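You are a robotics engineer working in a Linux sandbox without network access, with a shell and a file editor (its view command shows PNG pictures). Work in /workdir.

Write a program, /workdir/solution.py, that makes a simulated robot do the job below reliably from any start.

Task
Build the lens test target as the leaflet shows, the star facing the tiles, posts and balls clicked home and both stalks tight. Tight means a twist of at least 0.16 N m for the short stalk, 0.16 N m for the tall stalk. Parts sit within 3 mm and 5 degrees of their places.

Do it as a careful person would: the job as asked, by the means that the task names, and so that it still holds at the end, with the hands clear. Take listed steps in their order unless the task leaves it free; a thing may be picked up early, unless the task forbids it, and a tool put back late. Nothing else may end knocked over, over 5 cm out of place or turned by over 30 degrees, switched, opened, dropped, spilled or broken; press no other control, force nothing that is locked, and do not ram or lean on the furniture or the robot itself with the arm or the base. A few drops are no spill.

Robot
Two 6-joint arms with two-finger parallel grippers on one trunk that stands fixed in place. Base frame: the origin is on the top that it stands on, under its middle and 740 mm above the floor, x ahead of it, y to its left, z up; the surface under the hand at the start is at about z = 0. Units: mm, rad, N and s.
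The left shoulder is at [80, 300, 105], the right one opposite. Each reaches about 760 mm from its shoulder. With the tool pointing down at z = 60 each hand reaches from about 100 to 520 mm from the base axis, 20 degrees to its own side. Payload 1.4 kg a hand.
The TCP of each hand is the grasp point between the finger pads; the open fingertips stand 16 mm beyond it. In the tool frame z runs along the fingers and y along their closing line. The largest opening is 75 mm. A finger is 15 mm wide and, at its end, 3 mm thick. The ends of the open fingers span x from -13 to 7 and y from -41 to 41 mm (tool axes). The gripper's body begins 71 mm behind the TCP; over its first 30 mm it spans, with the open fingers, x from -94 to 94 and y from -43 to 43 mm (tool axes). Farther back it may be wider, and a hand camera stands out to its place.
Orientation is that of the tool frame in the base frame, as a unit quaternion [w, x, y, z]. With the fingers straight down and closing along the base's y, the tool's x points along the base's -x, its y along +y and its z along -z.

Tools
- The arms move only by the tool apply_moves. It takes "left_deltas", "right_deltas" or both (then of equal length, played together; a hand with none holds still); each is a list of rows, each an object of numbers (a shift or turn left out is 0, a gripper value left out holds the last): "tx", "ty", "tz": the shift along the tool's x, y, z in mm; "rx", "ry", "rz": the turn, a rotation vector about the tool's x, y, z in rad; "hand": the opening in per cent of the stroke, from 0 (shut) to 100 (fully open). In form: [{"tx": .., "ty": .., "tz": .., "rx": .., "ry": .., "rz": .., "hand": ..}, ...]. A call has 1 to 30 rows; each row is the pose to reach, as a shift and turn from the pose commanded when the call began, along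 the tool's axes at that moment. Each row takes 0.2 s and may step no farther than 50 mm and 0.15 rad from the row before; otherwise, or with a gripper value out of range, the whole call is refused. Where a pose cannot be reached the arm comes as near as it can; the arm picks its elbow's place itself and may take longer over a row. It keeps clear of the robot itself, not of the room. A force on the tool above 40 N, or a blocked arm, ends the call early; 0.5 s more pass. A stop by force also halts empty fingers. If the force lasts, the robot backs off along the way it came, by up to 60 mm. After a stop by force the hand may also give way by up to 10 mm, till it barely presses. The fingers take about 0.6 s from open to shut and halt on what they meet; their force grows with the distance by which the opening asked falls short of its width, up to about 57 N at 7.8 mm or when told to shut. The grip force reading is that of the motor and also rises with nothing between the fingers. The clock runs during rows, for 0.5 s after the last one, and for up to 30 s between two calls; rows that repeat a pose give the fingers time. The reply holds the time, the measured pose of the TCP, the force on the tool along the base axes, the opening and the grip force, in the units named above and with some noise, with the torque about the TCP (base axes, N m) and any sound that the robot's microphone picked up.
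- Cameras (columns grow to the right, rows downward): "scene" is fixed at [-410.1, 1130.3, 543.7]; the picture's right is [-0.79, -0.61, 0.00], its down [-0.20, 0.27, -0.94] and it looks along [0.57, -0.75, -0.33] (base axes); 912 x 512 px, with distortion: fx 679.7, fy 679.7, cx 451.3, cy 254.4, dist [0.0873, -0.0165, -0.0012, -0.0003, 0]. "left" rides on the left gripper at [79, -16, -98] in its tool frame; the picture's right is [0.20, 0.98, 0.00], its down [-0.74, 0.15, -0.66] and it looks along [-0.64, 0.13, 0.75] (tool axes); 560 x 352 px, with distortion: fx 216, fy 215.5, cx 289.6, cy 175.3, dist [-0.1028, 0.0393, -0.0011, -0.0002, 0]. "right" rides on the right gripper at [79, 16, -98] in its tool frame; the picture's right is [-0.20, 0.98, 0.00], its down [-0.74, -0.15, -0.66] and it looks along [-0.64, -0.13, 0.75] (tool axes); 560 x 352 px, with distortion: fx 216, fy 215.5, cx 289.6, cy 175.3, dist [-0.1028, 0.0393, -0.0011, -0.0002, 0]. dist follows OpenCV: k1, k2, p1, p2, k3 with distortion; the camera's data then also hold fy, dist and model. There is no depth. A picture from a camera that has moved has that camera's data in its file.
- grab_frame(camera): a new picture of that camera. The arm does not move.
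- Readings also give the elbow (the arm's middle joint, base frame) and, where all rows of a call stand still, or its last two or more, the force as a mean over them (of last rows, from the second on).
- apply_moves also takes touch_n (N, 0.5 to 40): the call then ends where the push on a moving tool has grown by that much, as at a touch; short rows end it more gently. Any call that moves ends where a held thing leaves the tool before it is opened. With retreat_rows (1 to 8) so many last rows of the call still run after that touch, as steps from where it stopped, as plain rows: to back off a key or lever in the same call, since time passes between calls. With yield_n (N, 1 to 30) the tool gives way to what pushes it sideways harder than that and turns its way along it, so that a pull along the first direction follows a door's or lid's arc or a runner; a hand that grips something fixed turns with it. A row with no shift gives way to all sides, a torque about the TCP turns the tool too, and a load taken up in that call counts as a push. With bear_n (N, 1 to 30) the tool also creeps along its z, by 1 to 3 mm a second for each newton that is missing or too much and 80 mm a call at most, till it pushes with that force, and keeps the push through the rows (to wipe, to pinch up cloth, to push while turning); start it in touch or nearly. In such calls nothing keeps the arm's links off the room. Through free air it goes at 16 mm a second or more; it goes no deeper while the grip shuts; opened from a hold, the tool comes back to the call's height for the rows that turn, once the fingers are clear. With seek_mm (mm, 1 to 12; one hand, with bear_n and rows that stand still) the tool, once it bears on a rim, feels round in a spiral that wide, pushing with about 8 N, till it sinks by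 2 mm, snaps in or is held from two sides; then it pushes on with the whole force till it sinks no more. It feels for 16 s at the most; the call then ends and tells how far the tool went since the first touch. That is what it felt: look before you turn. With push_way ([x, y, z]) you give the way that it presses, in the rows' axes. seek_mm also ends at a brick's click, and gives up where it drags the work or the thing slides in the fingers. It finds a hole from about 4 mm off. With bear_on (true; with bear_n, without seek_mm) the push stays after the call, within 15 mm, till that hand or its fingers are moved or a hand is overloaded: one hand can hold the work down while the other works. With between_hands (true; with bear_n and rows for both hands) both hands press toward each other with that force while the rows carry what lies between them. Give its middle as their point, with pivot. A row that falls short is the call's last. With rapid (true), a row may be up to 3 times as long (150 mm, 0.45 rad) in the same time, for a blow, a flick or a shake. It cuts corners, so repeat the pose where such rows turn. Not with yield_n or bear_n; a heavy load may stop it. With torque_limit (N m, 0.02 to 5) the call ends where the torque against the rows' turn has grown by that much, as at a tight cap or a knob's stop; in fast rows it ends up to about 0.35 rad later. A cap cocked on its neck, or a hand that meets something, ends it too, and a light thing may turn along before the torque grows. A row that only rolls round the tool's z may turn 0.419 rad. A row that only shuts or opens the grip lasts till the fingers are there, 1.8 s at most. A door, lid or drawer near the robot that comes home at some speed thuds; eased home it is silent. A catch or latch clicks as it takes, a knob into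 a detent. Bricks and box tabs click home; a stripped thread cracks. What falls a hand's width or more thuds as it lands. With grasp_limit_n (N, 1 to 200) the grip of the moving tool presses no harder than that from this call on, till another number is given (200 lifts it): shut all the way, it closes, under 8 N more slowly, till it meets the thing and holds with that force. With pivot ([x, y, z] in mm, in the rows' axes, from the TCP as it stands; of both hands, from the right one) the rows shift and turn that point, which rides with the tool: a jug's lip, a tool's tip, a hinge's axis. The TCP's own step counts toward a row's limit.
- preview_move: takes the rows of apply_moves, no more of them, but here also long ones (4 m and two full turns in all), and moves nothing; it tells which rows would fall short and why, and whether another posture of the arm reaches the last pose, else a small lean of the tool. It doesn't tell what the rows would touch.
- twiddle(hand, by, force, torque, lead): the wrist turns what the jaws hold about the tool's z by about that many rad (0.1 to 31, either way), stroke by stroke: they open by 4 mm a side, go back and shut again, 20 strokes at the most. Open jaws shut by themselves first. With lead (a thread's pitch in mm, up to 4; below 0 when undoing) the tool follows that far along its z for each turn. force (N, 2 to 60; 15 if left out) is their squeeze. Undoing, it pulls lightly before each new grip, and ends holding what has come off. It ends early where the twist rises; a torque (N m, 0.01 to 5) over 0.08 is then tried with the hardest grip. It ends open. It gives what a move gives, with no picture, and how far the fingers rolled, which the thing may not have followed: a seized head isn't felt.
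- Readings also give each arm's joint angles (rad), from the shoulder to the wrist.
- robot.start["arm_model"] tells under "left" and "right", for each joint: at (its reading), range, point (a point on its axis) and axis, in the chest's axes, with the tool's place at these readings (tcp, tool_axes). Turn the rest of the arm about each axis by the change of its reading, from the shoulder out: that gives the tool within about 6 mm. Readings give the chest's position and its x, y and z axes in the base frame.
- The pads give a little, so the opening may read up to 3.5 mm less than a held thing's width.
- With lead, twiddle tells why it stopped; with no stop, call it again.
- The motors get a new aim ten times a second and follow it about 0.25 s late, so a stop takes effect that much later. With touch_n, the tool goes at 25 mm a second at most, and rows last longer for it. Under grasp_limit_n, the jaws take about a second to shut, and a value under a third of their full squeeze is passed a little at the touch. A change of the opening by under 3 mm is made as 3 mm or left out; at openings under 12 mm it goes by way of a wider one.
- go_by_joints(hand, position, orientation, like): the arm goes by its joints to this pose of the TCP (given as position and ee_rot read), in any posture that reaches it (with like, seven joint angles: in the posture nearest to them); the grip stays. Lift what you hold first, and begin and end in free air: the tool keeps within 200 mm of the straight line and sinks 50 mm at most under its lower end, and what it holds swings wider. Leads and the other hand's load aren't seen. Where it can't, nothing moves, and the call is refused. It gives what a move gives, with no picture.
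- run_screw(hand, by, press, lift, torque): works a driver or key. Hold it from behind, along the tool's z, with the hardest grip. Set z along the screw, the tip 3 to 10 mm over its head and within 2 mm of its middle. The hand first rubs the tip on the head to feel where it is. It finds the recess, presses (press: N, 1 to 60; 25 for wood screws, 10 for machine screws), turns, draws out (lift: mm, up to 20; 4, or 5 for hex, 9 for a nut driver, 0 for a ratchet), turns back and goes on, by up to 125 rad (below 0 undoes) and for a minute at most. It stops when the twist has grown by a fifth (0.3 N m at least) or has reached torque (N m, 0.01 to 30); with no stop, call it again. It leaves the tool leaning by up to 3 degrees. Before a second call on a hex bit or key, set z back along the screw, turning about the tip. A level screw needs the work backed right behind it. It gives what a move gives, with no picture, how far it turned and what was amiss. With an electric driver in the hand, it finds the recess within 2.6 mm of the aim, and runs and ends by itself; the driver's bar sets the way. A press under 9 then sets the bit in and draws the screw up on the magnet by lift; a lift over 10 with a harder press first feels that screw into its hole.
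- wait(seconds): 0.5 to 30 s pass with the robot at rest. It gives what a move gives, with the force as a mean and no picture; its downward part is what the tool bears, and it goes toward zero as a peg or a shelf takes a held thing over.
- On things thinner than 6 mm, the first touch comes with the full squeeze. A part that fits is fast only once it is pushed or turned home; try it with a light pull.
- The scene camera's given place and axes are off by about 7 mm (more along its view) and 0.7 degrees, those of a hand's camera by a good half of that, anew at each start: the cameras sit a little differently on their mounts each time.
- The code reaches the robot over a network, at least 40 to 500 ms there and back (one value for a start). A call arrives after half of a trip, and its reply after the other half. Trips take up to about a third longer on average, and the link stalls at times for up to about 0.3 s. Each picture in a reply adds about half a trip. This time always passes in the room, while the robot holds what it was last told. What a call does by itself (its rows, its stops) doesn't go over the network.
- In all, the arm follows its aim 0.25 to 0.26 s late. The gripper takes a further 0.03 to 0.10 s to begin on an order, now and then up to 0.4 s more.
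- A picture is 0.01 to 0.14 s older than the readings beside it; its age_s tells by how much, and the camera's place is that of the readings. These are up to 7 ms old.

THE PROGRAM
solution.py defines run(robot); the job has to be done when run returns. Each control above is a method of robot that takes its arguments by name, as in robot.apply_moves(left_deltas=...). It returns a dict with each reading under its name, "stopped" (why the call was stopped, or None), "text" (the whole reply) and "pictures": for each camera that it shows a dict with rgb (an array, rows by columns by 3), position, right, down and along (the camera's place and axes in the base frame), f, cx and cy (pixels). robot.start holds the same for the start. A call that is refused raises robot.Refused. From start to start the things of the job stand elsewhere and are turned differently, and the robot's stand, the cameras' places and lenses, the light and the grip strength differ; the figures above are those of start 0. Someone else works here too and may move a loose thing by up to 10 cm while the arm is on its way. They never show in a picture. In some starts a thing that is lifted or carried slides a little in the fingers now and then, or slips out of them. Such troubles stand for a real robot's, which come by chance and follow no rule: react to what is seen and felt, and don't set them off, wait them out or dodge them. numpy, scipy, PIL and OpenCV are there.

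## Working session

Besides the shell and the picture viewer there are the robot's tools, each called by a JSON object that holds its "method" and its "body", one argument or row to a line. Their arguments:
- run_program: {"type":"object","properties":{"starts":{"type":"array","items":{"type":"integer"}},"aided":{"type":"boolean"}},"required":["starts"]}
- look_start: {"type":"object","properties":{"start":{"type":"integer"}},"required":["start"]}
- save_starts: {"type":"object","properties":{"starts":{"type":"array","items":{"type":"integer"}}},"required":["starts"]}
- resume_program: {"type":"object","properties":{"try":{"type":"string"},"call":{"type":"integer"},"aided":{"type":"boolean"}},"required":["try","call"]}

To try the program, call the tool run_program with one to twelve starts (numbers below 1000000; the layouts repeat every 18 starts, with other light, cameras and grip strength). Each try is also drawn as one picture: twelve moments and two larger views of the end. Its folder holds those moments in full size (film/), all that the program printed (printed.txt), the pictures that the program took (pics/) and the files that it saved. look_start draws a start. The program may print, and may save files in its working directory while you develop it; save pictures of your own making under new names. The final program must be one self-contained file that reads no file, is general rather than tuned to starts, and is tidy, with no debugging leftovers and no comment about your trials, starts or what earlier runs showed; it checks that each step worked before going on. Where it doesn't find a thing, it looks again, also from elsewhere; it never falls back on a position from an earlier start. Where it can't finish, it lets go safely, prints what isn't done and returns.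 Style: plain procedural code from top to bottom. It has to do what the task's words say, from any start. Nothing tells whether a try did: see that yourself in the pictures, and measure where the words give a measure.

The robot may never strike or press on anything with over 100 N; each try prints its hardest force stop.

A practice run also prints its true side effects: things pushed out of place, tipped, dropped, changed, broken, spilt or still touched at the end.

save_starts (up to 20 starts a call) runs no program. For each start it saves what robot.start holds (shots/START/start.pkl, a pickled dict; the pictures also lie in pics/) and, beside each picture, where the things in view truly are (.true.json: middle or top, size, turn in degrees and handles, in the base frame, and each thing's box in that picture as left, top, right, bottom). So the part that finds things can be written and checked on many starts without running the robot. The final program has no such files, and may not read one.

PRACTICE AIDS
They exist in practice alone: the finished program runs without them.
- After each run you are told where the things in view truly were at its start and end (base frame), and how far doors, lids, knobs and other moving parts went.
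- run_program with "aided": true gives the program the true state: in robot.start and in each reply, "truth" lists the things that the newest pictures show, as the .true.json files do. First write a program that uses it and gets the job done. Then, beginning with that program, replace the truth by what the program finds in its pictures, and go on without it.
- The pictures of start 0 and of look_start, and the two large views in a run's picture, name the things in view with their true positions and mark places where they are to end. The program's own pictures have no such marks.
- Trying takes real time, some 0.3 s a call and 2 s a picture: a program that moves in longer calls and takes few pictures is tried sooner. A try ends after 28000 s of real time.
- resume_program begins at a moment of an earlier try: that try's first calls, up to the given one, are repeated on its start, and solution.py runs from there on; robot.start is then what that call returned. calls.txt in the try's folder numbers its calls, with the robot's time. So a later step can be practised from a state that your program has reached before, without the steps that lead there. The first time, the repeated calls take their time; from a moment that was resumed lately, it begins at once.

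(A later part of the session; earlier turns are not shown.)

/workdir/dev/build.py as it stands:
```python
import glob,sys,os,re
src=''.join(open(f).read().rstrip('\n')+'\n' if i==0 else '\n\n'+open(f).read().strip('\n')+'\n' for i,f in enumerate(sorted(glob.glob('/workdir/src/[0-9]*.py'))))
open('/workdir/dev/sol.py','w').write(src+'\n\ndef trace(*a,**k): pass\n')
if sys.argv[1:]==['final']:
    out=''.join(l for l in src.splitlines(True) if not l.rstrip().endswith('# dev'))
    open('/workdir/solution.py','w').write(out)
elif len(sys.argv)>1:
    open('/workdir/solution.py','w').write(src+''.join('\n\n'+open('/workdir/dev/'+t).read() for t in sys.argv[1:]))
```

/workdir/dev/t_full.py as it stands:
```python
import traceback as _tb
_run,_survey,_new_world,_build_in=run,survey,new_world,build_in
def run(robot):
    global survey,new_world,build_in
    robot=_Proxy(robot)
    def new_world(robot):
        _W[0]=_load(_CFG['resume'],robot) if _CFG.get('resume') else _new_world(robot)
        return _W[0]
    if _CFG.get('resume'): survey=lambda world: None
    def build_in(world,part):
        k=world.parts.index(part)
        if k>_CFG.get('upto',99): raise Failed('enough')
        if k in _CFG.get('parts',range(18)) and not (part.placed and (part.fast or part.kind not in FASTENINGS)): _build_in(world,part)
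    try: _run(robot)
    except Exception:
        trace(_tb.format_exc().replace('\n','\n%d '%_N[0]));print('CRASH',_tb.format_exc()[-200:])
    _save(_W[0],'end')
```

{"method": "run_program", "body": {
  "starts": [96,97,98,99,100,101,102,103,104,105,106,107],
  "aided": false
}}

```text
start 96: the program ran to its end; ended at 1387 s after 791 calls; force stops 0; side effects: none; picture: runs/044_start96/film.png
truly, at the start (base frame, mm): target base middle [380.0, 30.0, 24.0], turned -90.0 degrees; white tile middle [364.0, 223.0, 17.0], turned -95.0 degrees; grey tile middle [252.0, 386.0, 17.0], turned -82.0 degrees; black tile middle [394.0, 370.0, 17.0], turned -167.0 degrees; teal tile middle [240.0, 240.0, 17.0], turned -98.0 degrees; purple tile middle [457.0, 217.0, 17.0], turned -83.0 degrees; yellow tile middle [184.0, 375.0, 14.0], turned -142.0 degrees; red tile middle [444.0, 368.0, 17.0], turned -47.0 degrees; green tile middle [481.0, 304.0, 17.0], turned -10.0 degrees; blue tile middle [499.0, 416.0, 17.0], turned -23.0 degrees; star chart middle [482.0, -240.0, 59.0], turned -90.0 degrees; orange rail middle [172.0, -29.0, 11.0], turned 101.0 degrees; focus ramp middle [361.0, -395.0, 42.0], turned 133.0 degrees; grooved post middle [420.0, -170.0, 74.0], turned -90.0 degrees; grooved post middle [420.0, -235.0, 74.0], turned -90.0 degrees; short stalk middle [339.0, -192.0, 18.0], turned -31.0 degrees
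truly, at the end (base frame, mm): target base middle [380.0, 30.0, 24.0], turned -90.0 degrees; white tile middle [398.0, 76.0, 30.0], turned 180.0 degrees; grey tile middle [399.0, 30.0, 30.0], turned -179.0 degrees; black tile middle [399.0, -15.0, 30.0], turned 90.0 degrees; teal tile middle [353.0, 76.0, 30.0], turned 180.0 degrees; purple tile middle [352.0, 30.0, 30.0], turned -90.0 degrees; yellow tile middle [352.0, -16.0, 30.0], turned -180.0 degrees; red tile middle [306.0, 76.0, 30.0], turned -90.0 degrees; green tile middle [307.0, 30.0, 30.0], turned -90.0 degrees; blue tile middle [306.0, -16.0, 30.0], turned 0.0 degrees; star chart middle [460.0, 30.0, 93.0], turned -90.0 degrees; orange rail middle [460.0, 29.0, 152.0], turned 90.0 degrees; focus ramp middle [345.0, -84.0, 55.0], turned -90.0 degrees; grooved post middle [460.0, 115.0, 94.0], turned -91.0 degrees; grooved post middle [460.0, -55.0, 94.0], turned -90.0 degrees; short stalk middle [312.0, 143.0, 55.0], turned -8.0 degrees
The short stalk took a twist of 0.52 N m.
The tall stalk took a twist of 0.36 N m.
The lens test target is built.

start 97: the program ran to its end; ended at 1531 s after 761 calls; force stops 0; side effects: none; picture: runs/044_start97/film.png
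truly, at the start (base frame, mm): target base middle [330.0, 80.0, 24.0], turned -90.0 degrees; white tile middle [161.0, 213.0, 17.0], turned -142.0 degrees; black tile middle [436.0, 349.0, 17.0], turned 162.0 degrees; teal tile middle [246.0, 265.0, 17.0], turned -151.0 degrees; purple tile middle [375.0, 285.0, 17.0], turned -100.0 degrees; yellow tile middle [204.0, 397.0, 17.0], turned 23.0 degrees; red tile middle [331.0, 442.0, 17.0], turned 179.0 degrees; green tile middle [344.0, 378.0, 17.0], turned 27.0 degrees; blue tile middle [300.0, 285.0, 17.0], turned -79.0 degrees; star chart middle [432.0, -190.0, 59.0], turned -90.0 degrees; orange rail middle [151.0, 69.0, 14.0], turned 126.0 degrees; focus ramp middle [266.0, -301.0, 42.0], turned -80.0 degrees; grooved post middle [370.0, -120.0, 74.0], turned -90.0 degrees; grooved post middle [370.0, -185.0, 74.0], turned -90.0 degrees; mirror ball middle [21.0, -131.0, 17.0], turned 163.0 degrees; tall stalk middle [277.0, -248.0, 18.0], turned -97.0 degrees
truly, at the end (base frame, mm): target base middle [330.0, 80.0, 24.0], turned -90.0 degrees; white tile middle [347.0, 126.0, 30.0], turned 90.0 degrees; grey tile middle [348.0, 80.0, 30.0], turned 0.0 degrees; black tile middle [348.0, 34.0, 30.0], turned 0.0 degrees; teal tile middle [302.0, 126.0, 30.0], turned 180.0 degrees; purple tile middle [302.0, 80.0, 30.0], turned -90.0 degrees; yellow tile middle [302.0, 34.0, 30.0], turned 90.0 degrees; red tile middle [256.0, 126.0, 30.0], turned 90.0 degrees; green tile middle [256.0, 80.0, 30.0], turned 0.0 degrees; blue tile middle [256.0, 34.0, 30.0], turned 0.0 degrees; star chart middle [410.0, 81.0, 93.0], turned -90.0 degrees; orange rail middle [411.0, 80.0, 152.0], turned 90.0 degrees; focus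 ramp middle [295.0, -34.0, 55.0], turned -90.0 degrees; grooved post middle [410.0, -5.0, 94.0], turned -89.0 degrees; short stalk middle [262.0, 193.0, 55.0], turned 3.0 degrees; mirror ball middle [262.0, 193.0, 96.0], turned 118.0 degrees
The short stalk took a twist of 0.35 N m.
The tall stalk took a twist of 0.41 N m.
While working on the mirror ball: the mirror ball lies a little aside.
The lens test target is built.

start 98: the program ran to its end; ended at 1485 s after 797 calls; force stops 0; side effects: none; picture: runs/044_start98/film.png
truly, at the start (base frame, mm): target base middle [330.0, -20.0, 24.0], turned -90.0 degrees; white tile middle [373.0, 383.0, 17.0], turned -55.0 degrees; grey tile middle [175.0, 256.0, 17.0], turned -117.0 degrees; black tile middle [474.0, 227.0, 14.0], turned -62.0 degrees; teal tile middle [381.0, 323.0, 17.0], turned -163.0 degrees; purple tile middle [393.0, 178.0, 17.0], turned 19.0 degrees; yellow tile middle [133.0, 304.0, 13.0], turned 98.0 degrees; red tile middle [286.0, 196.0, 17.0], turned 133.0 degrees; green tile middle [310.0, 377.0, 17.0], turned -118.0 degrees; star chart middle [432.0, -290.0, 59.0], turned -90.0 degrees; orange rail middle [132.0, -5.0, 13.0], turned 51.0 degrees; focus ramp middle [288.0, -420.0, 42.0], turned -143.0 degrees; grooved post middle [370.0, -220.0, 74.0], turned -90.0 degrees; grooved post middle [370.0, -285.0, 74.0], turned -90.0 degrees; short stalk middle [295.0, -220.0, 35.0], turned -90.0 degrees; mirror ball middle [172.0, -200.0, 25.0], turned -80.0 degrees
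truly, at the end (base frame, mm): target base middle [330.0, -20.0, 24.0], turned -90.0 degrees; white tile middle [349.0, 26.0, 30.0], turned 180.0 degrees; grey tile middle [349.0, -20.0, 30.0], turned 90.0 degrees; black tile middle [348.0, -66.0, 30.0], turned -90.0 degrees; teal tile middle [303.0, 26.0, 30.0], turned -180.0 degrees; purple tile middle [302.0, -20.0, 30.0], turned 0.0 degrees; yellow tile middle [302.0, -66.0, 30.0], turned 90.0 degrees; red tile middle [256.0, 26.0, 30.0], turned 90.0 degrees; green tile middle [256.0, -20.0, 30.0], turned -180.0 degrees; blue tile middle [256.0, -66.0, 30.0], turned 180.0 degrees; star chart middle [410.0, -20.0, 93.0], turned -90.0 degrees; orange rail middle [410.0, -19.0, 152.0], turned 90.0 degrees; focus ramp middle [295.0, -134.0, 55.0], turned -90.0 degrees; grooved post middle [410.0, 65.0, 94.0], turned -89.0 degrees; grooved post middle [410.0, -105.0, 94.0], turned -89.0 degrees; mirror ball middle [262.0, 93.0, 96.0], turned 90.0 degrees
The short stalk took a twist of 0.45 N m.
The tall stalk took a twist of 0.41 N m.
While working on the grey ball: the grey ball is not where it was.
The lens test target is built.

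start 99: the program ran to its end; ended at 1744 s after 836 calls; force stops 0; side effects: none; picture: runs/044_start99/film.png
truly, at the start (base frame, mm): target base middle [380.0, 30.0, 24.0], turned -90.0 degrees; white tile middle [422.0, 401.0, 17.0], turned 79.0 degrees; grey tile middle [263.0, 281.0, 17.0], turned -18.0 degrees; teal tile middle [275.0, 235.0, 17.0], turned -86.0 degrees; purple tile middle [469.0, 240.0, 17.0], turned -108.0 degrees; yellow tile middle [185.0, 328.0, 14.0], turned -136.0 degrees; red tile middle [381.0, 355.0, 17.0], turned -180.0 degrees; green tile middle [383.0, 462.0, 14.0], turned 167.0 degrees; blue tile middle [352.0, 256.0, 17.0], turned -82.0 degrees; star chart middle [482.0, -240.0, 59.0], turned -90.0 degrees; orange rail middle [124.0, 64.0, 6.0], turned 91.0 degrees; focus ramp middle [321.0, -333.0, 42.0], turned -163.0 degrees; grooved post middle [420.0, -170.0, 74.0], turned -90.0 degrees; grooved post middle [420.0, -235.0, 74.0], turned -90.0 degrees; short stalk middle [345.0, -170.0, 35.0], turned -90.0 degrees; mirror ball middle [236.0, -244.0, 25.0], turned -122.0 degrees
truly, at the end (base frame, mm): target base middle [380.0, 30.0, 24.0], turned -90.0 degrees; white tile middle [398.0, 76.0, 30.0], turned 0.0 degrees; grey tile middle [398.0, 30.0, 30.0], turned -180.0 degrees; black tile middle [398.0, -16.0, 30.0], turned -90.0 degrees; teal tile middle [352.0, 76.0, 30.0], turned -180.0 degrees; purple tile middle [352.0, 30.0, 30.0], turned -90.0 degrees; yellow tile middle [352.0, -16.0, 30.0], turned -180.0 degrees; red tile middle [306.0, 76.0, 30.0], turned 90.0 degrees; green tile middle [306.0, 30.0, 30.0], turned 90.0 degrees; blue tile middle [306.0, -16.0, 30.0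], turned -90.0 degrees; star chart middle [459.0, 30.0, 93.0], turned -90.0 degrees; orange rail middle [460.0, 29.0, 152.0], turned 90.0 degrees; focus ramp middle [345.0, -84.0, 55.0], turned -90.0 degrees; grooved post middle [460.0, 115.0, 94.0], turned -90.0 degrees; grooved post middle [460.0, -55.0, 94.0], turned -90.0 degrees; short stalk middle [312.0, 143.0, 55.0], turned 25.0 degrees
While working on the red tile: the red tile slipped out of the fingers.
While working on the rail: the rail is not where it was.
The short stalk took a twist of 0.40 N m.
The tall stalk took a twist of 0.41 N m.
The lens test target is built.

start 100: the program ran to its end; ended at 1535 s after 876 calls; force stops 0; side effects: none; picture: runs/044_start100/film.png
truly, at the start (base frame, mm): target base middle [380.0, -70.0, 24.0], turned -90.0 degrees; white tile middle [331.0, 130.0, 17.0], turned -67.0 degrees; grey tile middle [242.0, 269.0, 17.0], turned -178.0 degrees; black tile middle [223.0, 109.0, 17.0], turned 76.0 degrees; teal tile middle [401.0, 231.0, 17.0], turned -154.0 degrees; purple tile middle [462.0, 139.0, 17.0], turned -72.0 degrees; yellow tile middle [180.0, 171.0, 13.0], turned 161.0 degrees; red tile middle [347.0, 298.0, 17.0], turned 28.0 degrees; green tile middle [468.0, 327.0, 17.0], turned 111.0 degrees; blue tile middle [400.0, 304.0, 17.0], turned -55.0 degrees; star chart middle [482.0, -340.0, 59.0], turned -90.0 degrees; orange rail middle [165.0, -56.0, 11.0], turned -116.0 degrees; focus ramp middle [348.0, -408.0, 42.0], turned 75.0 degrees; grooved post middle [420.0, -270.0, 74.0], turned -90.0 degrees; grooved post middle [420.0, -335.0, 74.0], turned -90.0 degrees; short stalk middle [332.0, -254.0, 18.0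], turned -51.0 degrees
truly, at the end (base frame, mm): target base middle [380.0, -70.0, 24.0], turned -90.0 degrees; white tile middle [399.0, -24.0, 30.0], turned -90.0 degrees; grey tile middle [398.0, -69.0, 30.0], turned 180.0 degrees; black tile middle [398.0, -116.0, 30.0], turned 0.0 degrees; teal tile middle [352.0, -24.0, 30.0], turned -180.0 degrees; purple tile middle [352.0, -70.0, 30.0], turned -90.0 degrees; yellow tile middle [352.0, -116.0, 30.0], turned 90.0 degrees; red tile middle [306.0, -23.0, 30.0], turned 0.0 degrees; green tile middle [306.0, -70.0, 30.0], turned 90.0 degrees; blue tile middle [307.0, -116.0, 30.0], turned 180.0 degrees; star chart middle [460.0, -70.0, 93.0], turned -90.0 degrees; orange rail middle [460.0, -69.0, 152.0], turned -90.0 degrees; focus ramp middle [345.0, -183.0, 55.0], turned -90.0 degrees; grooved post middle [460.0, 15.0, 94.0], turned -90.0 degrees; grooved post middle [460.0, -155.0, 94.0], turned -89.0 degrees; short stalk middle [312.0, 43.0, 55.0], turned -76.0 degrees
The short stalk took a twist of 0.50 N m.
The tall stalk took a twist of 0.48 N m.
The lens test target is built.

start 101: the program ran to its end; ended at 506 s after 155 calls; force stops 0; side effects: none; picture: runs/044_start101/film.png
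truly, at the start (base frame, mm): target base middle [380.0, 130.0, 24.0], turned -90.0 degrees; white tile middle [442.0, 462.0, 17.0], turned 87.0 degrees; grey tile middle [265.0, 516.0, 17.0], turned -72.0 degrees; black tile middle [465.0, 537.0, 17.0], turned -89.0 degrees; teal tile middle [364.0, 428.0, 17.0], turned 29.0 degrees; purple tile middle [413.0, 325.0, 17.0], turned -72.0 degrees; yellow tile middle [206.0, 516.0, 17.0], turned 22.0 degrees; red tile middle [357.0, 539.0, 17.0], turned -153.0 degrees; green tile middle [507.0, 390.0, 17.0], turned -65.0 degrees; blue tile middle [187.0, 261.0, 14.0], turned 90.0 degrees; star chart middle [482.0, -140.0, 59.0], turned -90.0 degrees; focus ramp middle [310.0, -228.0, 42.0], turned -89.0 degrees; grooved post middle [420.0, -70.0, 74.0], turned -90.0 degrees; grooved post middle [420.0, -135.0, 74.0], turned -90.0 degrees; short stalk middle [334.0, -111.0, 18.0], turned -113.0 degrees; mirror ball middle [303.0, -282.0, 25.0], turned -56.0 degrees
truly, at the end (base frame, mm): target base middle [380.0, 130.0, 24.0], turned -90.0 degrees; white tile middle [442.0, 462.0, 17.0], turned 87.0 degrees; grey tile middle [265.0, 516.0, 17.0], turned -72.0 degrees; black tile middle [465.0, 537.0, 17.0], turned -89.0 degrees; teal tile middle [364.0, 428.0, 17.0], turned 29.0 degrees; purple tile middle [413.0, 325.0, 17.0], turned -72.0 degrees; yellow tile middle [206.0, 516.0, 17.0], turned 22.0 degrees; red tile middle [357.0, 539.0, 17.0], turned -153.0 degrees; green tile middle [507.0, 390.0, 17.0], turned -65.0 degrees; blue tile middle [187.0, 261.0, 14.0], turned 90.0 degrees; star chart middle [482.0, -140.0, 59.0], turned -90.0 degrees; focus ramp middle [310.0, -228.0, 42.0], turned -89.0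 degrees; grooved post middle [420.0, -70.0, 74.0], turned -90.0 degrees; grooved post middle [420.0, -135.0, 74.0], turned -90.0 degrees; short stalk middle [335.0, -122.0, 18.0], turned -94.0 degrees; mirror ball middle [303.0, -282.0, 25.0], turned -56.0 degrees
While working on the black tile: the black tile is not where it was.
While working on the black tile: the black tile is not where it was.
While working on the black tile: the black tile is not where it was.
While working on the black tile: the black tile is not where it was.
While working on the black tile: the black tile is not where it was.
While working on the black tile: the black tile lies a little aside.
While working on the black tile: the black tile is not where it was.
While working on the black tile: no grip reaches the black tile.
While working on the black tile: no grip reaches the black tile.
While working on the black tile: no grip reaches the black tile.
While working on the black tile: no grip reaches the black tile.
While working on the black tile: no grip reaches the black tile.
While working on the black tile: no grip reaches the black tile.
While working on the black tile: no grip reaches the black tile.
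Stopped: the black tile could not be put in.
Not done: black tile, grey tile, white tile, yellow tile, purple tile, teal tile, blue tile, green tile, red tile, right post, left post, star chart, rail, ramp, short stalk, tall stalk, mirror ball, grey ball.

start 102: the program ran to its end; ended at 1528 s after 862 calls; force stops 0; side effects: none; picture: runs/044_start102/film.png
truly, at the start (base frame, mm): target base middle [380.0, 30.0, 24.0], turned -90.0 degrees; white tile middle [483.0, 391.0, 17.0], turned 176.0 degrees; grey tile middle [285.0, 307.0, 17.0], turned -24.0 degrees; black tile middle [426.0, 442.0, 17.0], turned -124.0 degrees; teal tile middle [440.0, 293.0, 17.0], turned 110.0 degrees; purple tile middle [471.0, 240.0, 17.0], turned -116.0 degrees; yellow tile middle [219.0, 268.0, 17.0], turned -85.0 degrees; red tile middle [425.0, 370.0, 17.0], turned -111.0 degrees; blue tile middle [357.0, 426.0, 17.0], turned -171.0 degrees; star chart middle [482.0, -240.0, 59.0], turned -90.0 degrees; orange rail middle [196.0, -23.0, 14.0], turned 79.0 degrees; focus ramp middle [381.0, -392.0, 42.0], turned -152.0 degrees; grooved post middle [420.0, -170.0, 74.0], turned -90.0 degrees; grooved post middle [420.0, -235.0, 74.0], turned -90.0 degrees; short stalk middle [331.0, -293.0, 18.0], turned -74.0 degrees; mirror ball middle [258.0, -362.0, 25.0], turned 130.0 degrees
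truly, at the end (base frame, mm): target base middle [380.0, 30.0, 24.0], turned -90.0 degrees; white tile middle [398.0, 77.0, 30.0], turned 180.0 degrees; grey tile middle [399.0, 30.0, 30.0], turned -90.0 degrees; black tile middle [399.0, -16.0, 30.0], turned -90.0 degrees; teal tile middle [353.0, 76.0, 30.0], turned 90.0 degrees; purple tile middle [353.0, 30.0, 30.0], turned -90.0 degrees; yellow tile middle [352.0, -16.0, 30.0], turned 0.0 degrees; red tile middle [307.0, 76.0, 30.0], turned 90.0 degrees; green tile middle [306.0, 30.0, 30.0], turned 0.0 degrees; blue tile middle [306.0, -16.0, 30.0], turned -90.0 degrees; star chart middle [460.0, 29.0, 93.0], turned -90.0 degrees; orange rail middle [460.0, 30.0, 152.0], turned 90.0 degrees; focus ramp middle [345.0, -84.0, 55.0], turned -90.0 degrees; grooved post middle [460.0, 115.0, 94.0], turned -90.0 degrees; grooved post middle [460.0, -55.0, 94.0], turned -91.0 degrees; short stalk middle [312.0, 143.0, 55.0], turned 33.0 degrees
While working on the rail: the rail slipped out of the fingers.
While working on the rail: the rail slipped out of the fingers.
The short stalk took a twist of 0.38 N m.
The tall stalk took a twist of 0.37 N m.
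The lens test target is built.

start 103: the program ran to its end; ended at 1419 s after 810 calls; force stops 0; side effects: none; picture: runs/044_start103/film.png
truly, at the start (base frame, mm): target base middle [373.0, 16.0, 24.0], turned -90.0 degrees; white tile middle [460.0, 386.0, 17.0], turned 23.0 degrees; grey tile middle [224.0, 314.0, 17.0], turned 49.0 degrees; black tile middle [357.0, 403.0, 17.0], turned -135.0 degrees; teal tile middle [235.0, 225.0, 17.0], turned -58.0 degrees; purple tile middle [388.0, 215.0, 17.0], turned 171.0 degrees; yellow tile middle [245.0, 403.0, 17.0], turned -62.0 degrees; red tile middle [438.0, 447.0, 13.0], turned 0.0 degrees; green tile middle [472.0, 282.0, 17.0], turned 20.0 degrees; blue tile middle [493.0, 328.0, 17.0], turned 6.0 degrees; star chart middle [476.0, -254.0, 59.0], turned -90.0 degrees; orange rail middle [187.0, -23.0, 14.0], turned -72.0 degrees; focus ramp middle [343.0, -345.0, 42.0], turned 32.0 degrees; grooved post middle [413.0, -184.0, 74.0], turned -90.0 degrees; grooved post middle [414.0, -249.0, 74.0], turned -90.0 degrees; short stalk middle [314.0, -193.0, 18.0], turned -57.0 degrees
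truly, at the end (base frame, mm): target base middle [373.0, 16.0, 24.0], turned -90.0 degrees; white tile middle [391.0, 62.0, 30.0], turned 0.0 degrees; grey tile middle [391.0, 17.0, 30.0], turned 0.0 degrees; black tile middle [391.0, -29.0, 30.0], turned 90.0 degrees; teal tile middle [345.0, 62.0, 30.0], turned 180.0 degrees; purple tile middle [345.0, 16.0, 30.0], turned -180.0 degrees; yellow tile middle [345.0, -30.0, 30.0], turned 1.0 degrees; red tile middle [299.0, 62.0, 30.0], turned -180.0 degrees; green tile middle [299.0, 16.0, 30.0], turned -90.0 degrees; blue tile middle [299.0, -30.0, 30.0], turned 0.0 degrees; star chart middle [453.0, 16.0, 93.0], turned -90.0 degrees; orange rail middle [453.0, 17.0, 152.0], turned -90.0 degrees; focus ramp middle [339.0, -98.0, 55.0], turned -90.0 degrees; grooved post middle [453.0, 101.0, 94.0], turned -90.0 degrees; grooved post middle [453.0, -69.0, 94.0], turned -90.0 degrees; short stalk middle [305.0, 129.0, 55.0], turned -30.0 degrees
The short stalk took a twist of 0.38 N m.
The tall stalk took a twist of 0.39 N m.
The lens test target is built.

start 104: the program ran to its end; ended at 1836 s after 952 calls; force stops 0; side effects: none; picture: runs/044_start104/film.png
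truly, at the start (base frame, mm): target base middle [380.0, 30.0, 24.0], turned -90.0 degrees; white tile middle [527.0, 349.0, 14.0], turned -166.0 degrees; grey tile middle [287.0, 307.0, 17.0], turned -137.0 degrees; black tile middle [359.0, 233.0, 17.0], turned -103.0 degrees; teal tile middle [199.0, 199.0, 17.0], turned 32.0 degrees; purple tile middle [425.0, 222.0, 17.0], turned 171.0 degrees; yellow tile middle [190.0, 424.0, 16.0], turned -44.0 degrees; red tile middle [475.0, 306.0, 17.0], turned 103.0 degrees; green tile middle [395.0, 283.0, 17.0], turned -165.0 degrees; blue tile middle [399.0, 464.0, 13.0], turned -171.0 degrees; star chart middle [482.0, -240.0, 59.0], turned -90.0 degrees; orange rail middle [151.0, 17.0, 11.0], turned -62.0 degrees; focus ramp middle [342.0, -369.0, 42.0], turned 67.0 degrees; grooved post middle [420.0, -170.0, 74.0], turned -90.0 degrees; grooved post middle [420.0, -235.0, 74.0], turned -90.0 degrees; short stalk middle [345.0, -170.0, 35.0], turned -90.0 degrees
truly, at the end (base frame, mm): target base middle [380.0, 30.0, 24.0], turned -90.0 degrees; white tile middle [398.0, 76.0, 30.0], turned 90.0 degrees; grey tile middle [398.0, 31.0, 30.0], turned 180.0 degrees; black tile middle [398.0, -16.0, 30.0], turned 89.0 degrees; teal tile middle [352.0, 76.0, 30.0], turned 91.0 degrees; purple tile middle [352.0, 30.0, 30.0], turned 180.0 degrees; yellow tile middle [352.0, -16.0, 30.0], turned -180.0 degrees; red tile middle [306.0, 76.0, 30.0], turned -90.0 degrees; green tile middle [306.0, 31.0, 30.0], turned -180.0 degrees; blue tile middle [306.0, -15.0, 30.0], turned 90.0 degrees; star chart middle [460.0, 31.0, 93.0], turned -90.0 degrees; orange rail middle [460.0, 29.0, 152.0], turned -90.0 degrees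; focus ramp middle [345.0, -84.0, 55.0], turned -90.0 degrees; grooved post middle [460.0, 115.0, 94.0], turned -89.0 degrees; grooved post middle [460.0, -55.0, 94.0], turned -90.0 degrees; short stalk middle [312.0, 143.0, 55.0], turned -145.0 degrees
While working on the black tile: the black tile is not where it was.
The short stalk took a twist of 0.34 N m.
The tall stalk took a twist of 0.33 N m.
While working on the mirror ball: the right arm does not reach there.
The lens test target is built.

start 105: the program ran to its end; ended at 853 s after 443 calls; force stops 0; side effects: none; picture: runs/044_start105/film.png
truly, at the start (base frame, mm): target base middle [380.0, 80.0, 24.0], turned -90.0 degrees; white tile middle [461.0, 505.0, 15.0], turned -39.0 degrees; grey tile middle [241.0, 461.0, 17.0], turned 171.0 degrees; black tile middle [374.0, 265.0, 17.0], turned 31.0 degrees; teal tile middle [410.0, 343.0, 17.0], turned 53.0 degrees; purple tile middle [445.0, 268.0, 17.0], turned -112.0 degrees; yellow tile middle [191.0, 339.0, 16.0], turned -35.0 degrees; red tile middle [282.0, 266.0, 17.0], turned 145.0 degrees; green tile middle [512.0, 330.0, 17.0], turned -49.0 degrees; blue tile middle [481.0, 428.0, 17.0], turned 118.0 degrees; star chart middle [482.0, -190.0, 59.0], turned -90.0 degrees; orange rail middle [162.0, 57.0, 6.0], turned 83.0 degrees; focus ramp middle [314.0, -349.0, 42.0], turned -20.0 degrees; grooved post middle [420.0, -120.0, 74.0], turned -90.0 degrees; grooved post middle [420.0, -185.0, 74.0], turned -90.0 degrees; short stalk middle [345.0, -120.0, 35.0], turned -90.0 degrees
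truly, at the end (base frame, mm): target base middle [380.0, 80.0, 24.0], turned -90.0 degrees; white tile middle [398.0, 126.0, 30.0], turned 180.0 degrees; grey tile middle [398.0, 80.0, 30.0], turned 91.0 degrees; black tile middle [398.0, 34.0, 30.0], turned 0.0 degrees; teal tile middle [352.0, 126.0, 30.0], turned 0.0 degrees; purple tile middle [352.0, 80.0, 30.0], turned 180.0 degrees; yellow tile middle [353.0, 34.0, 30.0], turned 0.0 degrees; red tile middle [306.0, 125.0, 30.0], turned 0.0 degrees; green tile middle [306.0, 80.0, 30.0], turned -90.0 degrees; blue tile middle [306.0, 34.0, 30.0], turned 0.0 degrees; star chart middle [460.0, 79.0, 93.0], turned -90.0 degrees; orange rail middle [461.0, 79.0, 152.0], turned 90.0 degrees; focus ramp middle [383.0, -338.0, 26.0], turned 111.0 degrees; grooved post middle [460.0, 165.0, 94.0], turned -90.0 degrees; grooved post middle [460.0, -5.0, 94.0], turned -90.0 degrees; short stalk middle [345.0, -120.0, 35.0], turned -90.0 degrees
While working on the ramp: the ramp slipped out of the fingers.
While working on the ramp: no grip reaches the ramp.
While working on the ramp: no grip reaches the ramp.
While working on the ramp: no grip reaches the ramp.
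While working on the ramp: no grip reaches the ramp.
While working on the ramp: no grip reaches the ramp.
While working on the ramp: no grip reaches the ramp.
While working on the ramp: no grip reaches the ramp.
While working on the ramp: no grip reaches the ramp.
While working on the ramp: no grip reaches the ramp.
While working on the ramp: no grip reaches the ramp.
While working on the ramp: no grip reaches the ramp.
While working on the ramp: no grip reaches the ramp.
While working on the ramp: no grip reaches the ramp.
Stopped: the ramp could not be put in.
Not done: ramp, short stalk, tall stalk, mirror ball, grey ball.

start 106: the program ran to its end; ended at 1365 s after 799 calls; force stops 0; side effects: none; picture: runs/044_start106/film.png
truly, at the start (base frame, mm): target base middle [380.0, -70.0, 24.0], turned -90.0 degrees; white tile middle [470.0, 156.0, 17.0], turned -89.0 degrees; grey tile middle [125.0, 182.0, 9.0], turned 172.0 degrees; black tile middle [397.0, 345.0, 17.0], turned 143.0 degrees; teal tile middle [307.0, 149.0, 17.0], turned -153.0 degrees; purple tile middle [377.0, 146.0, 17.0], turned 56.0 degrees; yellow tile middle [257.0, 251.0, 17.0], turned -24.0 degrees; red tile middle [182.0, 116.0, 13.0], turned -76.0 degrees; green tile middle [526.0, 180.0, 14.0], turned -65.0 degrees; blue tile middle [496.0, 309.0, 17.0], turned -109.0 degrees; star chart middle [482.0, -340.0, 59.0], turned -90.0 degrees; orange rail middle [250.0, -79.0, 14.0], turned 86.0 degrees; focus ramp middle [336.0, -322.0, 42.0], turned -70.0 degrees; grooved post middle [420.0, -270.0, 74.0], turned -90.0 degrees; grooved post middle [420.0, -335.0, 74.0], turned -90.0 degrees; short stalk middle [413.0, -527.0, 10.0], turned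 143.0 degrees
truly, at the end (base frame, mm): target base middle [380.0, -70.0, 24.0], turned -90.0 degrees; white tile middle [399.0, -24.0, 30.0], turned -90.0 degrees; grey tile middle [398.0, -69.0, 30.0], turned 90.0 degrees; black tile middle [398.0, -116.0, 30.0], turned 90.0 degrees; teal tile middle [352.0, -24.0, 30.0], turned 180.0 degrees; purple tile middle [352.0, -69.0, 30.0], turned 90.0 degrees; yellow tile middle [352.0, -116.0, 30.0], turned -90.0 degrees; red tile middle [306.0, -24.0, 30.0], turned 0.0 degrees; green tile middle [306.0, -69.0, 30.0], turned 0.0 degrees; blue tile middle [306.0, -115.0, 30.0], turned 180.0 degrees; star chart middle [460.0, -70.0, 93.0], turned -90.0 degrees; orange rail middle [461.0, -69.0, 152.0], turned 90.0 degrees; focus ramp middle [345.0, -184.0, 55.0], turned -90.0 degrees; grooved post middle [460.0, 15.0, 94.0], turned -90.0 degrees; grooved post middle [460.0, -155.0, 94.0], turned -89.0 degrees; short stalk middle [312.0, 43.0, 55.0], turned -151.0 degrees
The short stalk took a twist of 0.33 N m.
The tall stalk took a twist of 0.34 N m.
The lens test target is built.

start 107: the program ran to its end; ended at 1550 s after 833 calls; force stops 0; side effects: none; picture: runs/044_start107/film.png
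truly, at the start (base frame, mm): target base middle [380.0, 80.0, 24.0], turned -90.0 degrees; white tile middle [494.0, 344.0, 17.0], turned 63.0 degrees; grey tile middle [239.0, 337.0, 17.0], turned -129.0 degrees; black tile middle [408.0, 375.0, 17.0], turned -140.0 degrees; teal tile middle [303.0, 266.0, 17.0], turned -169.0 degrees; purple tile middle [406.0, 280.0, 17.0], turned 10.0 degrees; yellow tile middle [306.0, 463.0, 17.0], turned -83.0 degrees; red tile middle [485.0, 436.0, 17.0], turned -166.0 degrees; green tile middle [456.0, 487.0, 17.0], turned -44.0 degrees; blue tile middle [401.0, 472.0, 17.0], turned -85.0 degrees; star chart middle [482.0, -190.0, 59.0], turned -90.0 degrees; orange rail middle [171.0, 145.0, 12.0], turned -129.0 degrees; focus ramp middle [341.0, -362.0, 40.0], turned 37.0 degrees; grooved post middle [420.0, -120.0, 74.0], turned -90.0 degrees; grooved post middle [420.0, -185.0, 74.0], turned -90.0 degrees; short stalk middle [323.0, -272.0, 18.0], turned -47.0 degrees
truly, at the end (base frame, mm): target base middle [380.0, 80.0, 24.0], turned -90.0 degrees; white tile middle [399.0, 126.0, 30.0], turned -90.0 degrees; grey tile middle [398.0, 80.0, 30.0], turned 89.0 degrees; black tile middle [399.0, 34.0, 30.0], turned 90.0 degrees; teal tile middle [353.0, 126.0, 30.0], turned -180.0 degrees; purple tile middle [353.0, 80.0, 30.0], turned 0.0 degrees; yellow tile middle [352.0, 34.0, 30.0], turned 179.0 degrees; red tile middle [306.0, 126.0, 30.0], turned 90.0 degrees; green tile middle [306.0, 80.0, 30.0], turned 180.0 degrees; blue tile middle [307.0, 34.0, 30.0], turned -90.0 degrees; star chart middle [460.0, 80.0, 93.0], turned -90.0 degrees; orange rail middle [460.0, 79.0, 152.0], turned -90.0 degrees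; focus ramp middle [345.0, -34.0, 55.0], turned -90.0 degrees; grooved post middle [460.0, 165.0, 94.0], turned -90.0 degrees; grooved post middle [460.0, -5.0, 94.0], turned -90.0 degrees; short stalk middle [312.0, 193.0, 55.0], turned -2.0 degrees
While working on the ramp: the ramp is not where it was.
The short stalk took a twist of 0.35 N m.
The tall stalk took a twist of 0.51 N m.
The lens test target is built.
```

```bash
cd /workdir/runs; ls 044_start105; ls 044_start105/pics | wc -l; tail -n 25 044_start105/calls.txt | cut -c1-330; for s in 99 102; do echo == $s; grep -n -i -E "slip|left the|leav|thud" 044_start$s/calls.txt | cut -c1-300 | head; done; echo; grep -l -i "slipped" */printed.txt
```

```text
calls.txt
film
film.png
pics
printed.txt
solution.py
226
419 775.5 s apply_moves
420 776.9 s apply_moves
421 777.2 s grab_frame
422 777.6 s grab_frame
423 781.8 s apply_moves
424 784.9 s apply_moves
425 790.3 s apply_moves
426 790.6 s grab_frame
427 792.0 s apply_moves
428 793.9 s apply_moves
429 794.9 s apply_moves
430 796.6 s apply_moves
431 797.9 s apply_moves
432 798.2 s grab_frame
433 801.1 s apply_moves
434 804.7 s apply_moves
435 805.0 s grab_frame
436 809.4 s apply_moves
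437 809.7 s grab_frame
438 812.6 s apply_moves
439 812.9 s grab_frame
440 816.5 s apply_moves
441 819.8 s apply_moves
442 820.1 s grab_frame
443 853.2 s apply_moves
== 99
== 102

044_start102/printed.txt
044_start105/printed.txt
044_start99/printed.txt
```

View /workdir/runs/044_start105/film.png

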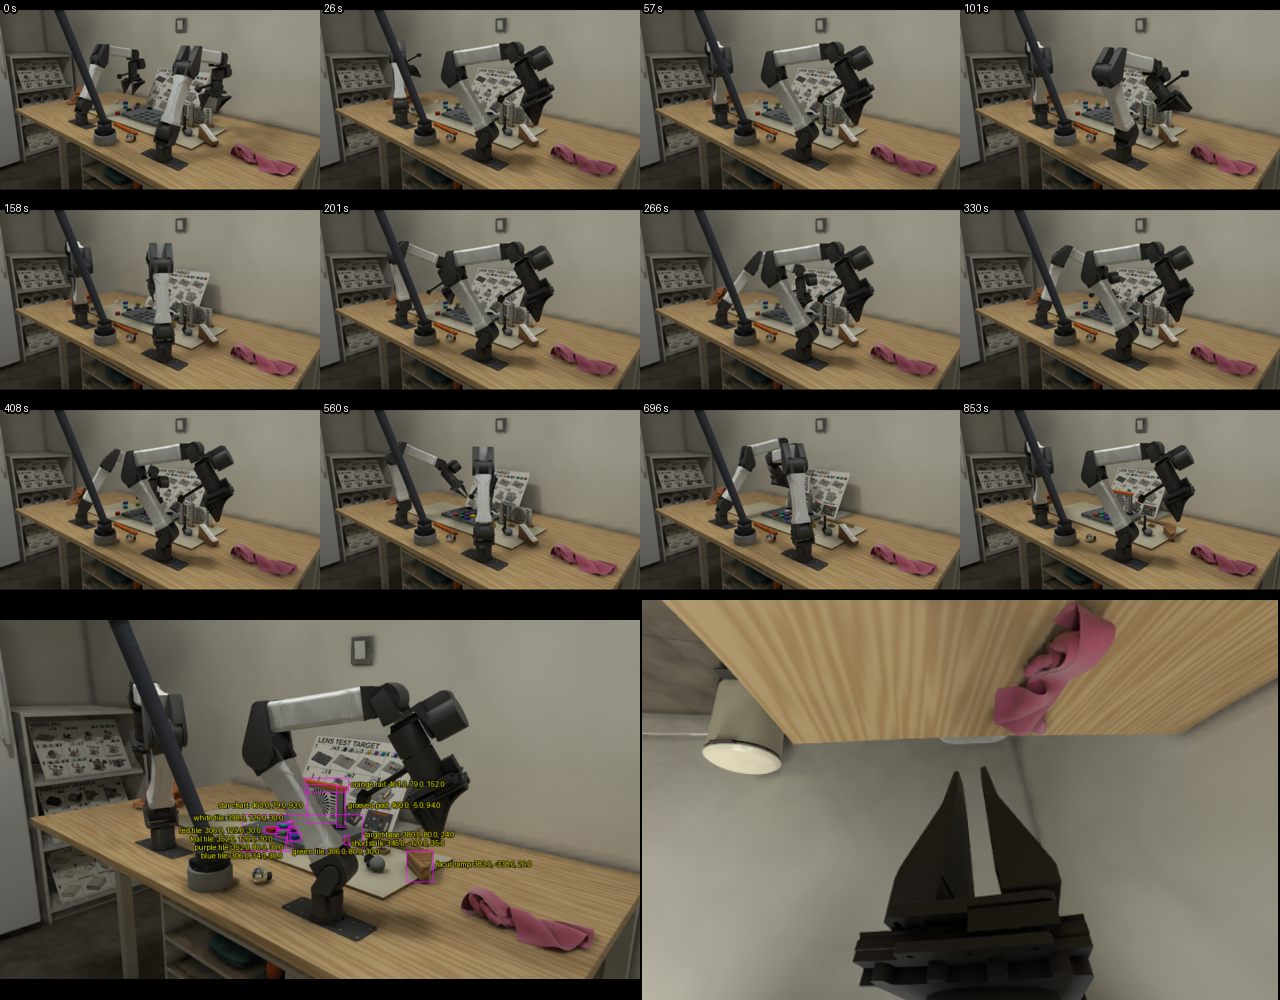

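```bash
cd /workdir/dev; cp /workdir/solution.py /workdir/final_044.py; cat cfg.json; sed -i 's/\banchor(world/anchor_views(world/g' *.py; python3 build.py t_common.py t_full.py; cat show.py | head -30; cat tr.sh; ls /workdir/runs/044_start105/pics | tail -n 16
```

```text
{}
# usage: show.py run v1 v2 ... [-z zoom] [-c cols] [-crop]
import sys,pickle,glob,__main__
import sol
from sol import *
from viz import *
forms={p.name:p.form for p in new_parts()};forms['BASE']=BASE
def load(run,k):
    d,tool,items=pickle.load(open(glob.glob(f'/workdir/runs/{run}*/v/{k}.pkl')[0],'rb'))
    v=Record(**d);v.screens=[(fingers(v.hand,v.width),tool)];v.blockers=[]
    return v,[(forms[f] if isinstance(f,str) else f,at) for f,at in items],tool
if __name__=='__main__':
    a=sys.argv[2:];z=1.5;c=2;crop=0;raw=False;ks=[]
    while a:
        x=a.pop(0)
        if x=='-z': z=float(a.pop(0))
        elif x=='-c': c=int(a.pop(0))
        elif x=='-crop': crop=int(a.pop(0))
        elif x=='-raw': raw=True
        else: ks.append(x)
    ims=[]
    for k in ks:
        run=sys.argv[1]
        if ':' in k: run,k=k.split(':')
        v,items,tool=load(run,k)
        im=overlay(v,[] if raw else items,z=z,around=carry(items[-1][1],items[-1][0].centre) if crop else None,half=crop,screens=items[-1:] if False else ())
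        cv2.putText(im,k,(4,16),0,.6,(255,255,0),2);ims.append(im)
    sheet(ims,c)
#!/bin/bash
# usage: tr.sh run [from] [to]
sed -e 's/\(left\|right\) joints allow a turn about the tool.s z of: \[[^]]*\]|\?//g' -e "s/, 'push_way': \[[^]]*\]//" -e 's/apply_moves //' -e 's/the force on the tool changed by as much as was asked.*/TOUCH/' -e 's/-0\.0/0/g;s/ 0\.0/ 0/g' /workdir/runs/$1*/trace.txt | grep -v '^[0-9]* found' | awk -v a=${2:-0} -v b=${3:-99999} '$1>=a && $1<=b' | cut -c1-${W:-200}
467_left.json
467_left.png
468_right.json
468_right.png
472_right.json
472_right.png
478_right.json
478_right.png
481_right.json
481_right.png
483_right.json
483_right.png
485_right.json
485_right.png
489_right.json
489_right.png
```

{"method": "run_program", "body": {
  "starts": [105,101,102,99],
  "aided": false
}}

```text
start 105: the program ran to its end; ended at 1656 s after 863 calls; force stops 0; side effects: none; picture: runs/045_start105/film.png
truly, at the start (base frame, mm): target base middle [380.0, 80.0, 24.0], turned -90.0 degrees; white tile middle [461.0, 505.0, 15.0], turned -39.0 degrees; grey tile middle [241.0, 461.0, 17.0], turned 171.0 degrees; black tile middle [374.0, 265.0, 17.0], turned 31.0 degrees; teal tile middle [410.0, 343.0, 17.0], turned 53.0 degrees; purple tile middle [445.0, 268.0, 17.0], turned -112.0 degrees; yellow tile middle [191.0, 339.0, 16.0], turned -35.0 degrees; red tile middle [282.0, 266.0, 17.0], turned 145.0 degrees; green tile middle [512.0, 330.0, 17.0], turned -49.0 degrees; blue tile middle [481.0, 428.0, 17.0], turned 118.0 degrees; star chart middle [482.0, -190.0, 59.0], turned -90.0 degrees; orange rail middle [162.0, 57.0, 6.0], turned 83.0 degrees; focus ramp middle [314.0, -349.0, 42.0], turned -20.0 degrees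; grooved post middle [420.0, -120.0, 74.0], turned -90.0 degrees; grooved post middle [420.0, -185.0, 74.0], turned -90.0 degrees; short stalk middle [345.0, -120.0, 35.0], turned -90.0 degrees
truly, at the end (base frame, mm): target base middle [381.0, 80.0, 24.0], turned -90.0 degrees; white tile middle [399.0, 125.0, 30.0], turned 180.0 degrees; grey tile middle [399.0, 80.0, 30.0], turned 90.0 degrees; black tile middle [399.0, 34.0, 30.0], turned 0.0 degrees; teal tile middle [353.0, 126.0, 30.0], turned 0.0 degrees; purple tile middle [353.0, 79.0, 30.0], turned 180.0 degrees; yellow tile middle [352.0, 34.0, 30.0], turned 90.0 degrees; red tile middle [306.0, 126.0, 30.0], turned 90.0 degrees; green tile middle [307.0, 80.0, 30.0], turned 0.0 degrees; blue tile middle [306.0, 34.0, 30.0], turned 0.0 degrees; star chart middle [460.0, 79.0, 93.0], turned -90.0 degrees; orange rail middle [461.0, 79.0, 152.0], turned 90.0 degrees; focus ramp middle [346.0, -34.0, 55.0], turned -90.0 degrees; grooved post middle [460.0, -5.0, 94.0], turned -90.0 degrees; short stalk middle [313.0, 193.0, 55.0], turned -43.0 degrees; mirror ball middle [313.0, 193.0, 96.0], turned 54.0 degrees
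While working on the yellow tile: the yellow tile lies a little aside.
The short stalk took a twist of 0.34 N m.
The tall stalk took a twist of 0.35 N m.
While working on the mirror ball: the mirror ball slipped out of the fingers.
The lens test target is built.

start 101: the program ran to its end; ended at 1591 s after 808 calls; force stops 0; side effects: none; picture: runs/045_start101/film.png
truly, at the start (base frame, mm): target base middle [380.0, 130.0, 24.0], turned -90.0 degrees; white tile middle [442.0, 462.0, 17.0], turned 87.0 degrees; grey tile middle [265.0, 516.0, 17.0], turned -72.0 degrees; black tile middle [465.0, 537.0, 17.0], turned -89.0 degrees; teal tile middle [364.0, 428.0, 17.0], turned 29.0 degrees; purple tile middle [413.0, 325.0, 17.0], turned -72.0 degrees; yellow tile middle [206.0, 516.0, 17.0], turned 22.0 degrees; red tile middle [357.0, 539.0, 17.0], turned -153.0 degrees; green tile middle [507.0, 390.0, 17.0], turned -65.0 degrees; blue tile middle [187.0, 261.0, 14.0], turned 90.0 degrees; star chart middle [482.0, -140.0, 59.0], turned -90.0 degrees; focus ramp middle [310.0, -228.0, 42.0], turned -89.0 degrees; grooved post middle [420.0, -70.0, 74.0], turned -90.0 degrees; grooved post middle [420.0, -135.0, 74.0], turned -90.0 degrees; short stalk middle [334.0, -111.0, 18.0], turned -113.0 degrees; mirror ball middle [303.0, -282.0, 25.0], turned -56.0 degrees
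truly, at the end (base frame, mm): target base middle [380.0, 130.0, 24.0], turned -90.0 degrees; white tile middle [399.0, 176.0, 30.0], turned -1.0 degrees; grey tile middle [399.0, 130.0, 30.0], turned -179.0 degrees; black tile middle [398.0, 84.0, 30.0], turned -90.0 degrees; teal tile middle [353.0, 176.0, 30.0], turned 0.0 degrees; purple tile middle [353.0, 130.0, 30.0], turned -90.0 degrees; yellow tile middle [353.0, 84.0, 30.0], turned -90.0 degrees; red tile middle [306.0, 177.0, 30.0], turned 0.0 degrees; green tile middle [306.0, 130.0, 30.0], turned -90.0 degrees; blue tile middle [307.0, 84.0, 30.0], turned -90.0 degrees; star chart middle [460.0, 130.0, 93.0], turned -90.0 degrees; orange rail middle [461.0, 130.0, 152.0], turned 90.0 degrees; focus ramp middle [345.0, 16.0, 55.0], turned -90.0 degrees; grooved post middle [460.0, 215.0, 94.0], turned -89.0 degrees; grooved post middle [460.0, 45.0, 94.0], turned -91.0 degrees; short stalk middle [312.0, 243.0, 55.0], turned 11.0 degrees
The short stalk took a twist of 0.34 N m.
The tall stalk took a twist of 0.36 N m.
The lens test target is built.

start 102: the program ran to its end; ended at 1519 s after 896 calls; force stops 0; side effects: none; picture: runs/045_start102/film.png
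truly, at the start (base frame, mm): target base middle [380.0, 30.0, 24.0], turned -90.0 degrees; white tile middle [483.0, 391.0, 17.0], turned 176.0 degrees; grey tile middle [285.0, 307.0, 17.0], turned -24.0 degrees; black tile middle [426.0, 442.0, 17.0], turned -124.0 degrees; teal tile middle [440.0, 293.0, 17.0], turned 110.0 degrees; purple tile middle [471.0, 240.0, 17.0], turned -116.0 degrees; yellow tile middle [219.0, 268.0, 17.0], turned -85.0 degrees; red tile middle [425.0, 370.0, 17.0], turned -111.0 degrees; blue tile middle [357.0, 426.0, 17.0], turned -171.0 degrees; star chart middle [482.0, -240.0, 59.0], turned -90.0 degrees; orange rail middle [196.0, -23.0, 14.0], turned 79.0 degrees; focus ramp middle [381.0, -392.0, 42.0], turned -152.0 degrees; grooved post middle [420.0, -170.0, 74.0], turned -90.0 degrees; grooved post middle [420.0, -235.0, 74.0], turned -90.0 degrees; short stalk middle [331.0, -293.0, 18.0], turned -74.0 degrees; mirror ball middle [258.0, -362.0, 25.0], turned 130.0 degrees
truly, at the end (base frame, mm): target base middle [380.0, 30.0, 24.0], turned -90.0 degrees; white tile middle [399.0, 76.0, 30.0], turned -180.0 degrees; grey tile middle [399.0, 30.0, 30.0], turned -90.0 degrees; black tile middle [398.0, -16.0, 30.0], turned 180.0 degrees; teal tile middle [353.0, 77.0, 30.0], turned 90.0 degrees; purple tile middle [353.0, 30.0, 30.0], turned -90.0 degrees; yellow tile middle [352.0, -16.0, 30.0], turned 0.0 degrees; red tile middle [306.0, 77.0, 30.0], turned 90.0 degrees; green tile middle [306.0, 30.0, 30.0], turned 0.0 degrees; blue tile middle [307.0, -15.0, 30.0], turned -90.0 degrees; star chart middle [461.0, 29.0, 93.0], turned -90.0 degrees; orange rail middle [461.0, 30.0, 152.0], turned 90.0 degrees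; focus ramp middle [345.0, -84.0, 55.0], turned -90.0 degrees; grooved post middle [460.0, 115.0, 94.0], turned -90.0 degrees; grooved post middle [460.0, -55.0, 94.0], turned -89.0 degrees; short stalk middle [313.0, 143.0, 55.0], turned 33.0 degrees
The short stalk took a twist of 0.40 N m.
While working on the tall stalk: the fingers did not get the tall stalk.
The tall stalk took a twist of 0.44 N m.
The lens test target is built.

start 99: the program ran to its end; ended at 1723 s after 844 calls; force stops 0; side effects: none; picture: runs/045_start99/film.png
truly, at the start (base frame, mm): target base middle [380.0, 30.0, 24.0], turned -90.0 degrees; white tile middle [422.0, 401.0, 17.0], turned 79.0 degrees; grey tile middle [263.0, 281.0, 17.0], turned -18.0 degrees; teal tile middle [275.0, 235.0, 17.0], turned -86.0 degrees; purple tile middle [469.0, 240.0, 17.0], turned -108.0 degrees; yellow tile middle [185.0, 328.0, 14.0], turned -136.0 degrees; red tile middle [381.0, 355.0, 17.0], turned -180.0 degrees; green tile middle [383.0, 462.0, 14.0], turned 167.0 degrees; blue tile middle [352.0, 256.0, 17.0], turned -82.0 degrees; star chart middle [482.0, -240.0, 59.0], turned -90.0 degrees; orange rail middle [124.0, 64.0, 6.0], turned 91.0 degrees; focus ramp middle [321.0, -333.0, 42.0], turned -163.0 degrees; grooved post middle [420.0, -170.0, 74.0], turned -90.0 degrees; grooved post middle [420.0, -235.0, 74.0], turned -90.0 degrees; short stalk middle [345.0, -170.0, 35.0], turned -90.0 degrees; mirror ball middle [236.0, -244.0, 25.0], turned -122.0 degrees
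truly, at the end (base frame, mm): target base middle [380.0, 30.0, 24.0], turned -90.0 degrees; white tile middle [399.0, 76.0, 30.0], turned 0.0 degrees; grey tile middle [398.0, 30.0, 30.0], turned 180.0 degrees; black tile middle [398.0, -16.0, 30.0], turned -90.0 degrees; teal tile middle [353.0, 76.0, 30.0], turned -90.0 degrees; purple tile middle [353.0, 30.0, 30.0], turned -90.0 degrees; yellow tile middle [352.0, -16.0, 30.0], turned 179.0 degrees; red tile middle [306.0, 76.0, 30.0], turned 180.0 degrees; green tile middle [306.0, 30.0, 30.0], turned 91.0 degrees; blue tile middle [307.0, -16.0, 30.0], turned -90.0 degrees; star chart middle [460.0, 29.0, 93.0], turned -90.0 degrees; orange rail middle [461.0, 29.0, 152.0], turned 90.0 degrees; focus ramp middle [346.0, -84.0, 55.0], turned -90.0 degrees; grooved post middle [460.0, 115.0, 94.0], turned -90.0 degrees; grooved post middle [460.0, -55.0, 94.0], turned -90.0 degrees; short stalk middle [312.0, 143.0, 55.0], turned 25.0 degrees
The short stalk took a twist of 0.33 N m.
The tall stalk took a twist of 0.54 N m.
While working on the grey ball: the grey ball does not click home.
The lens test target is built.
```

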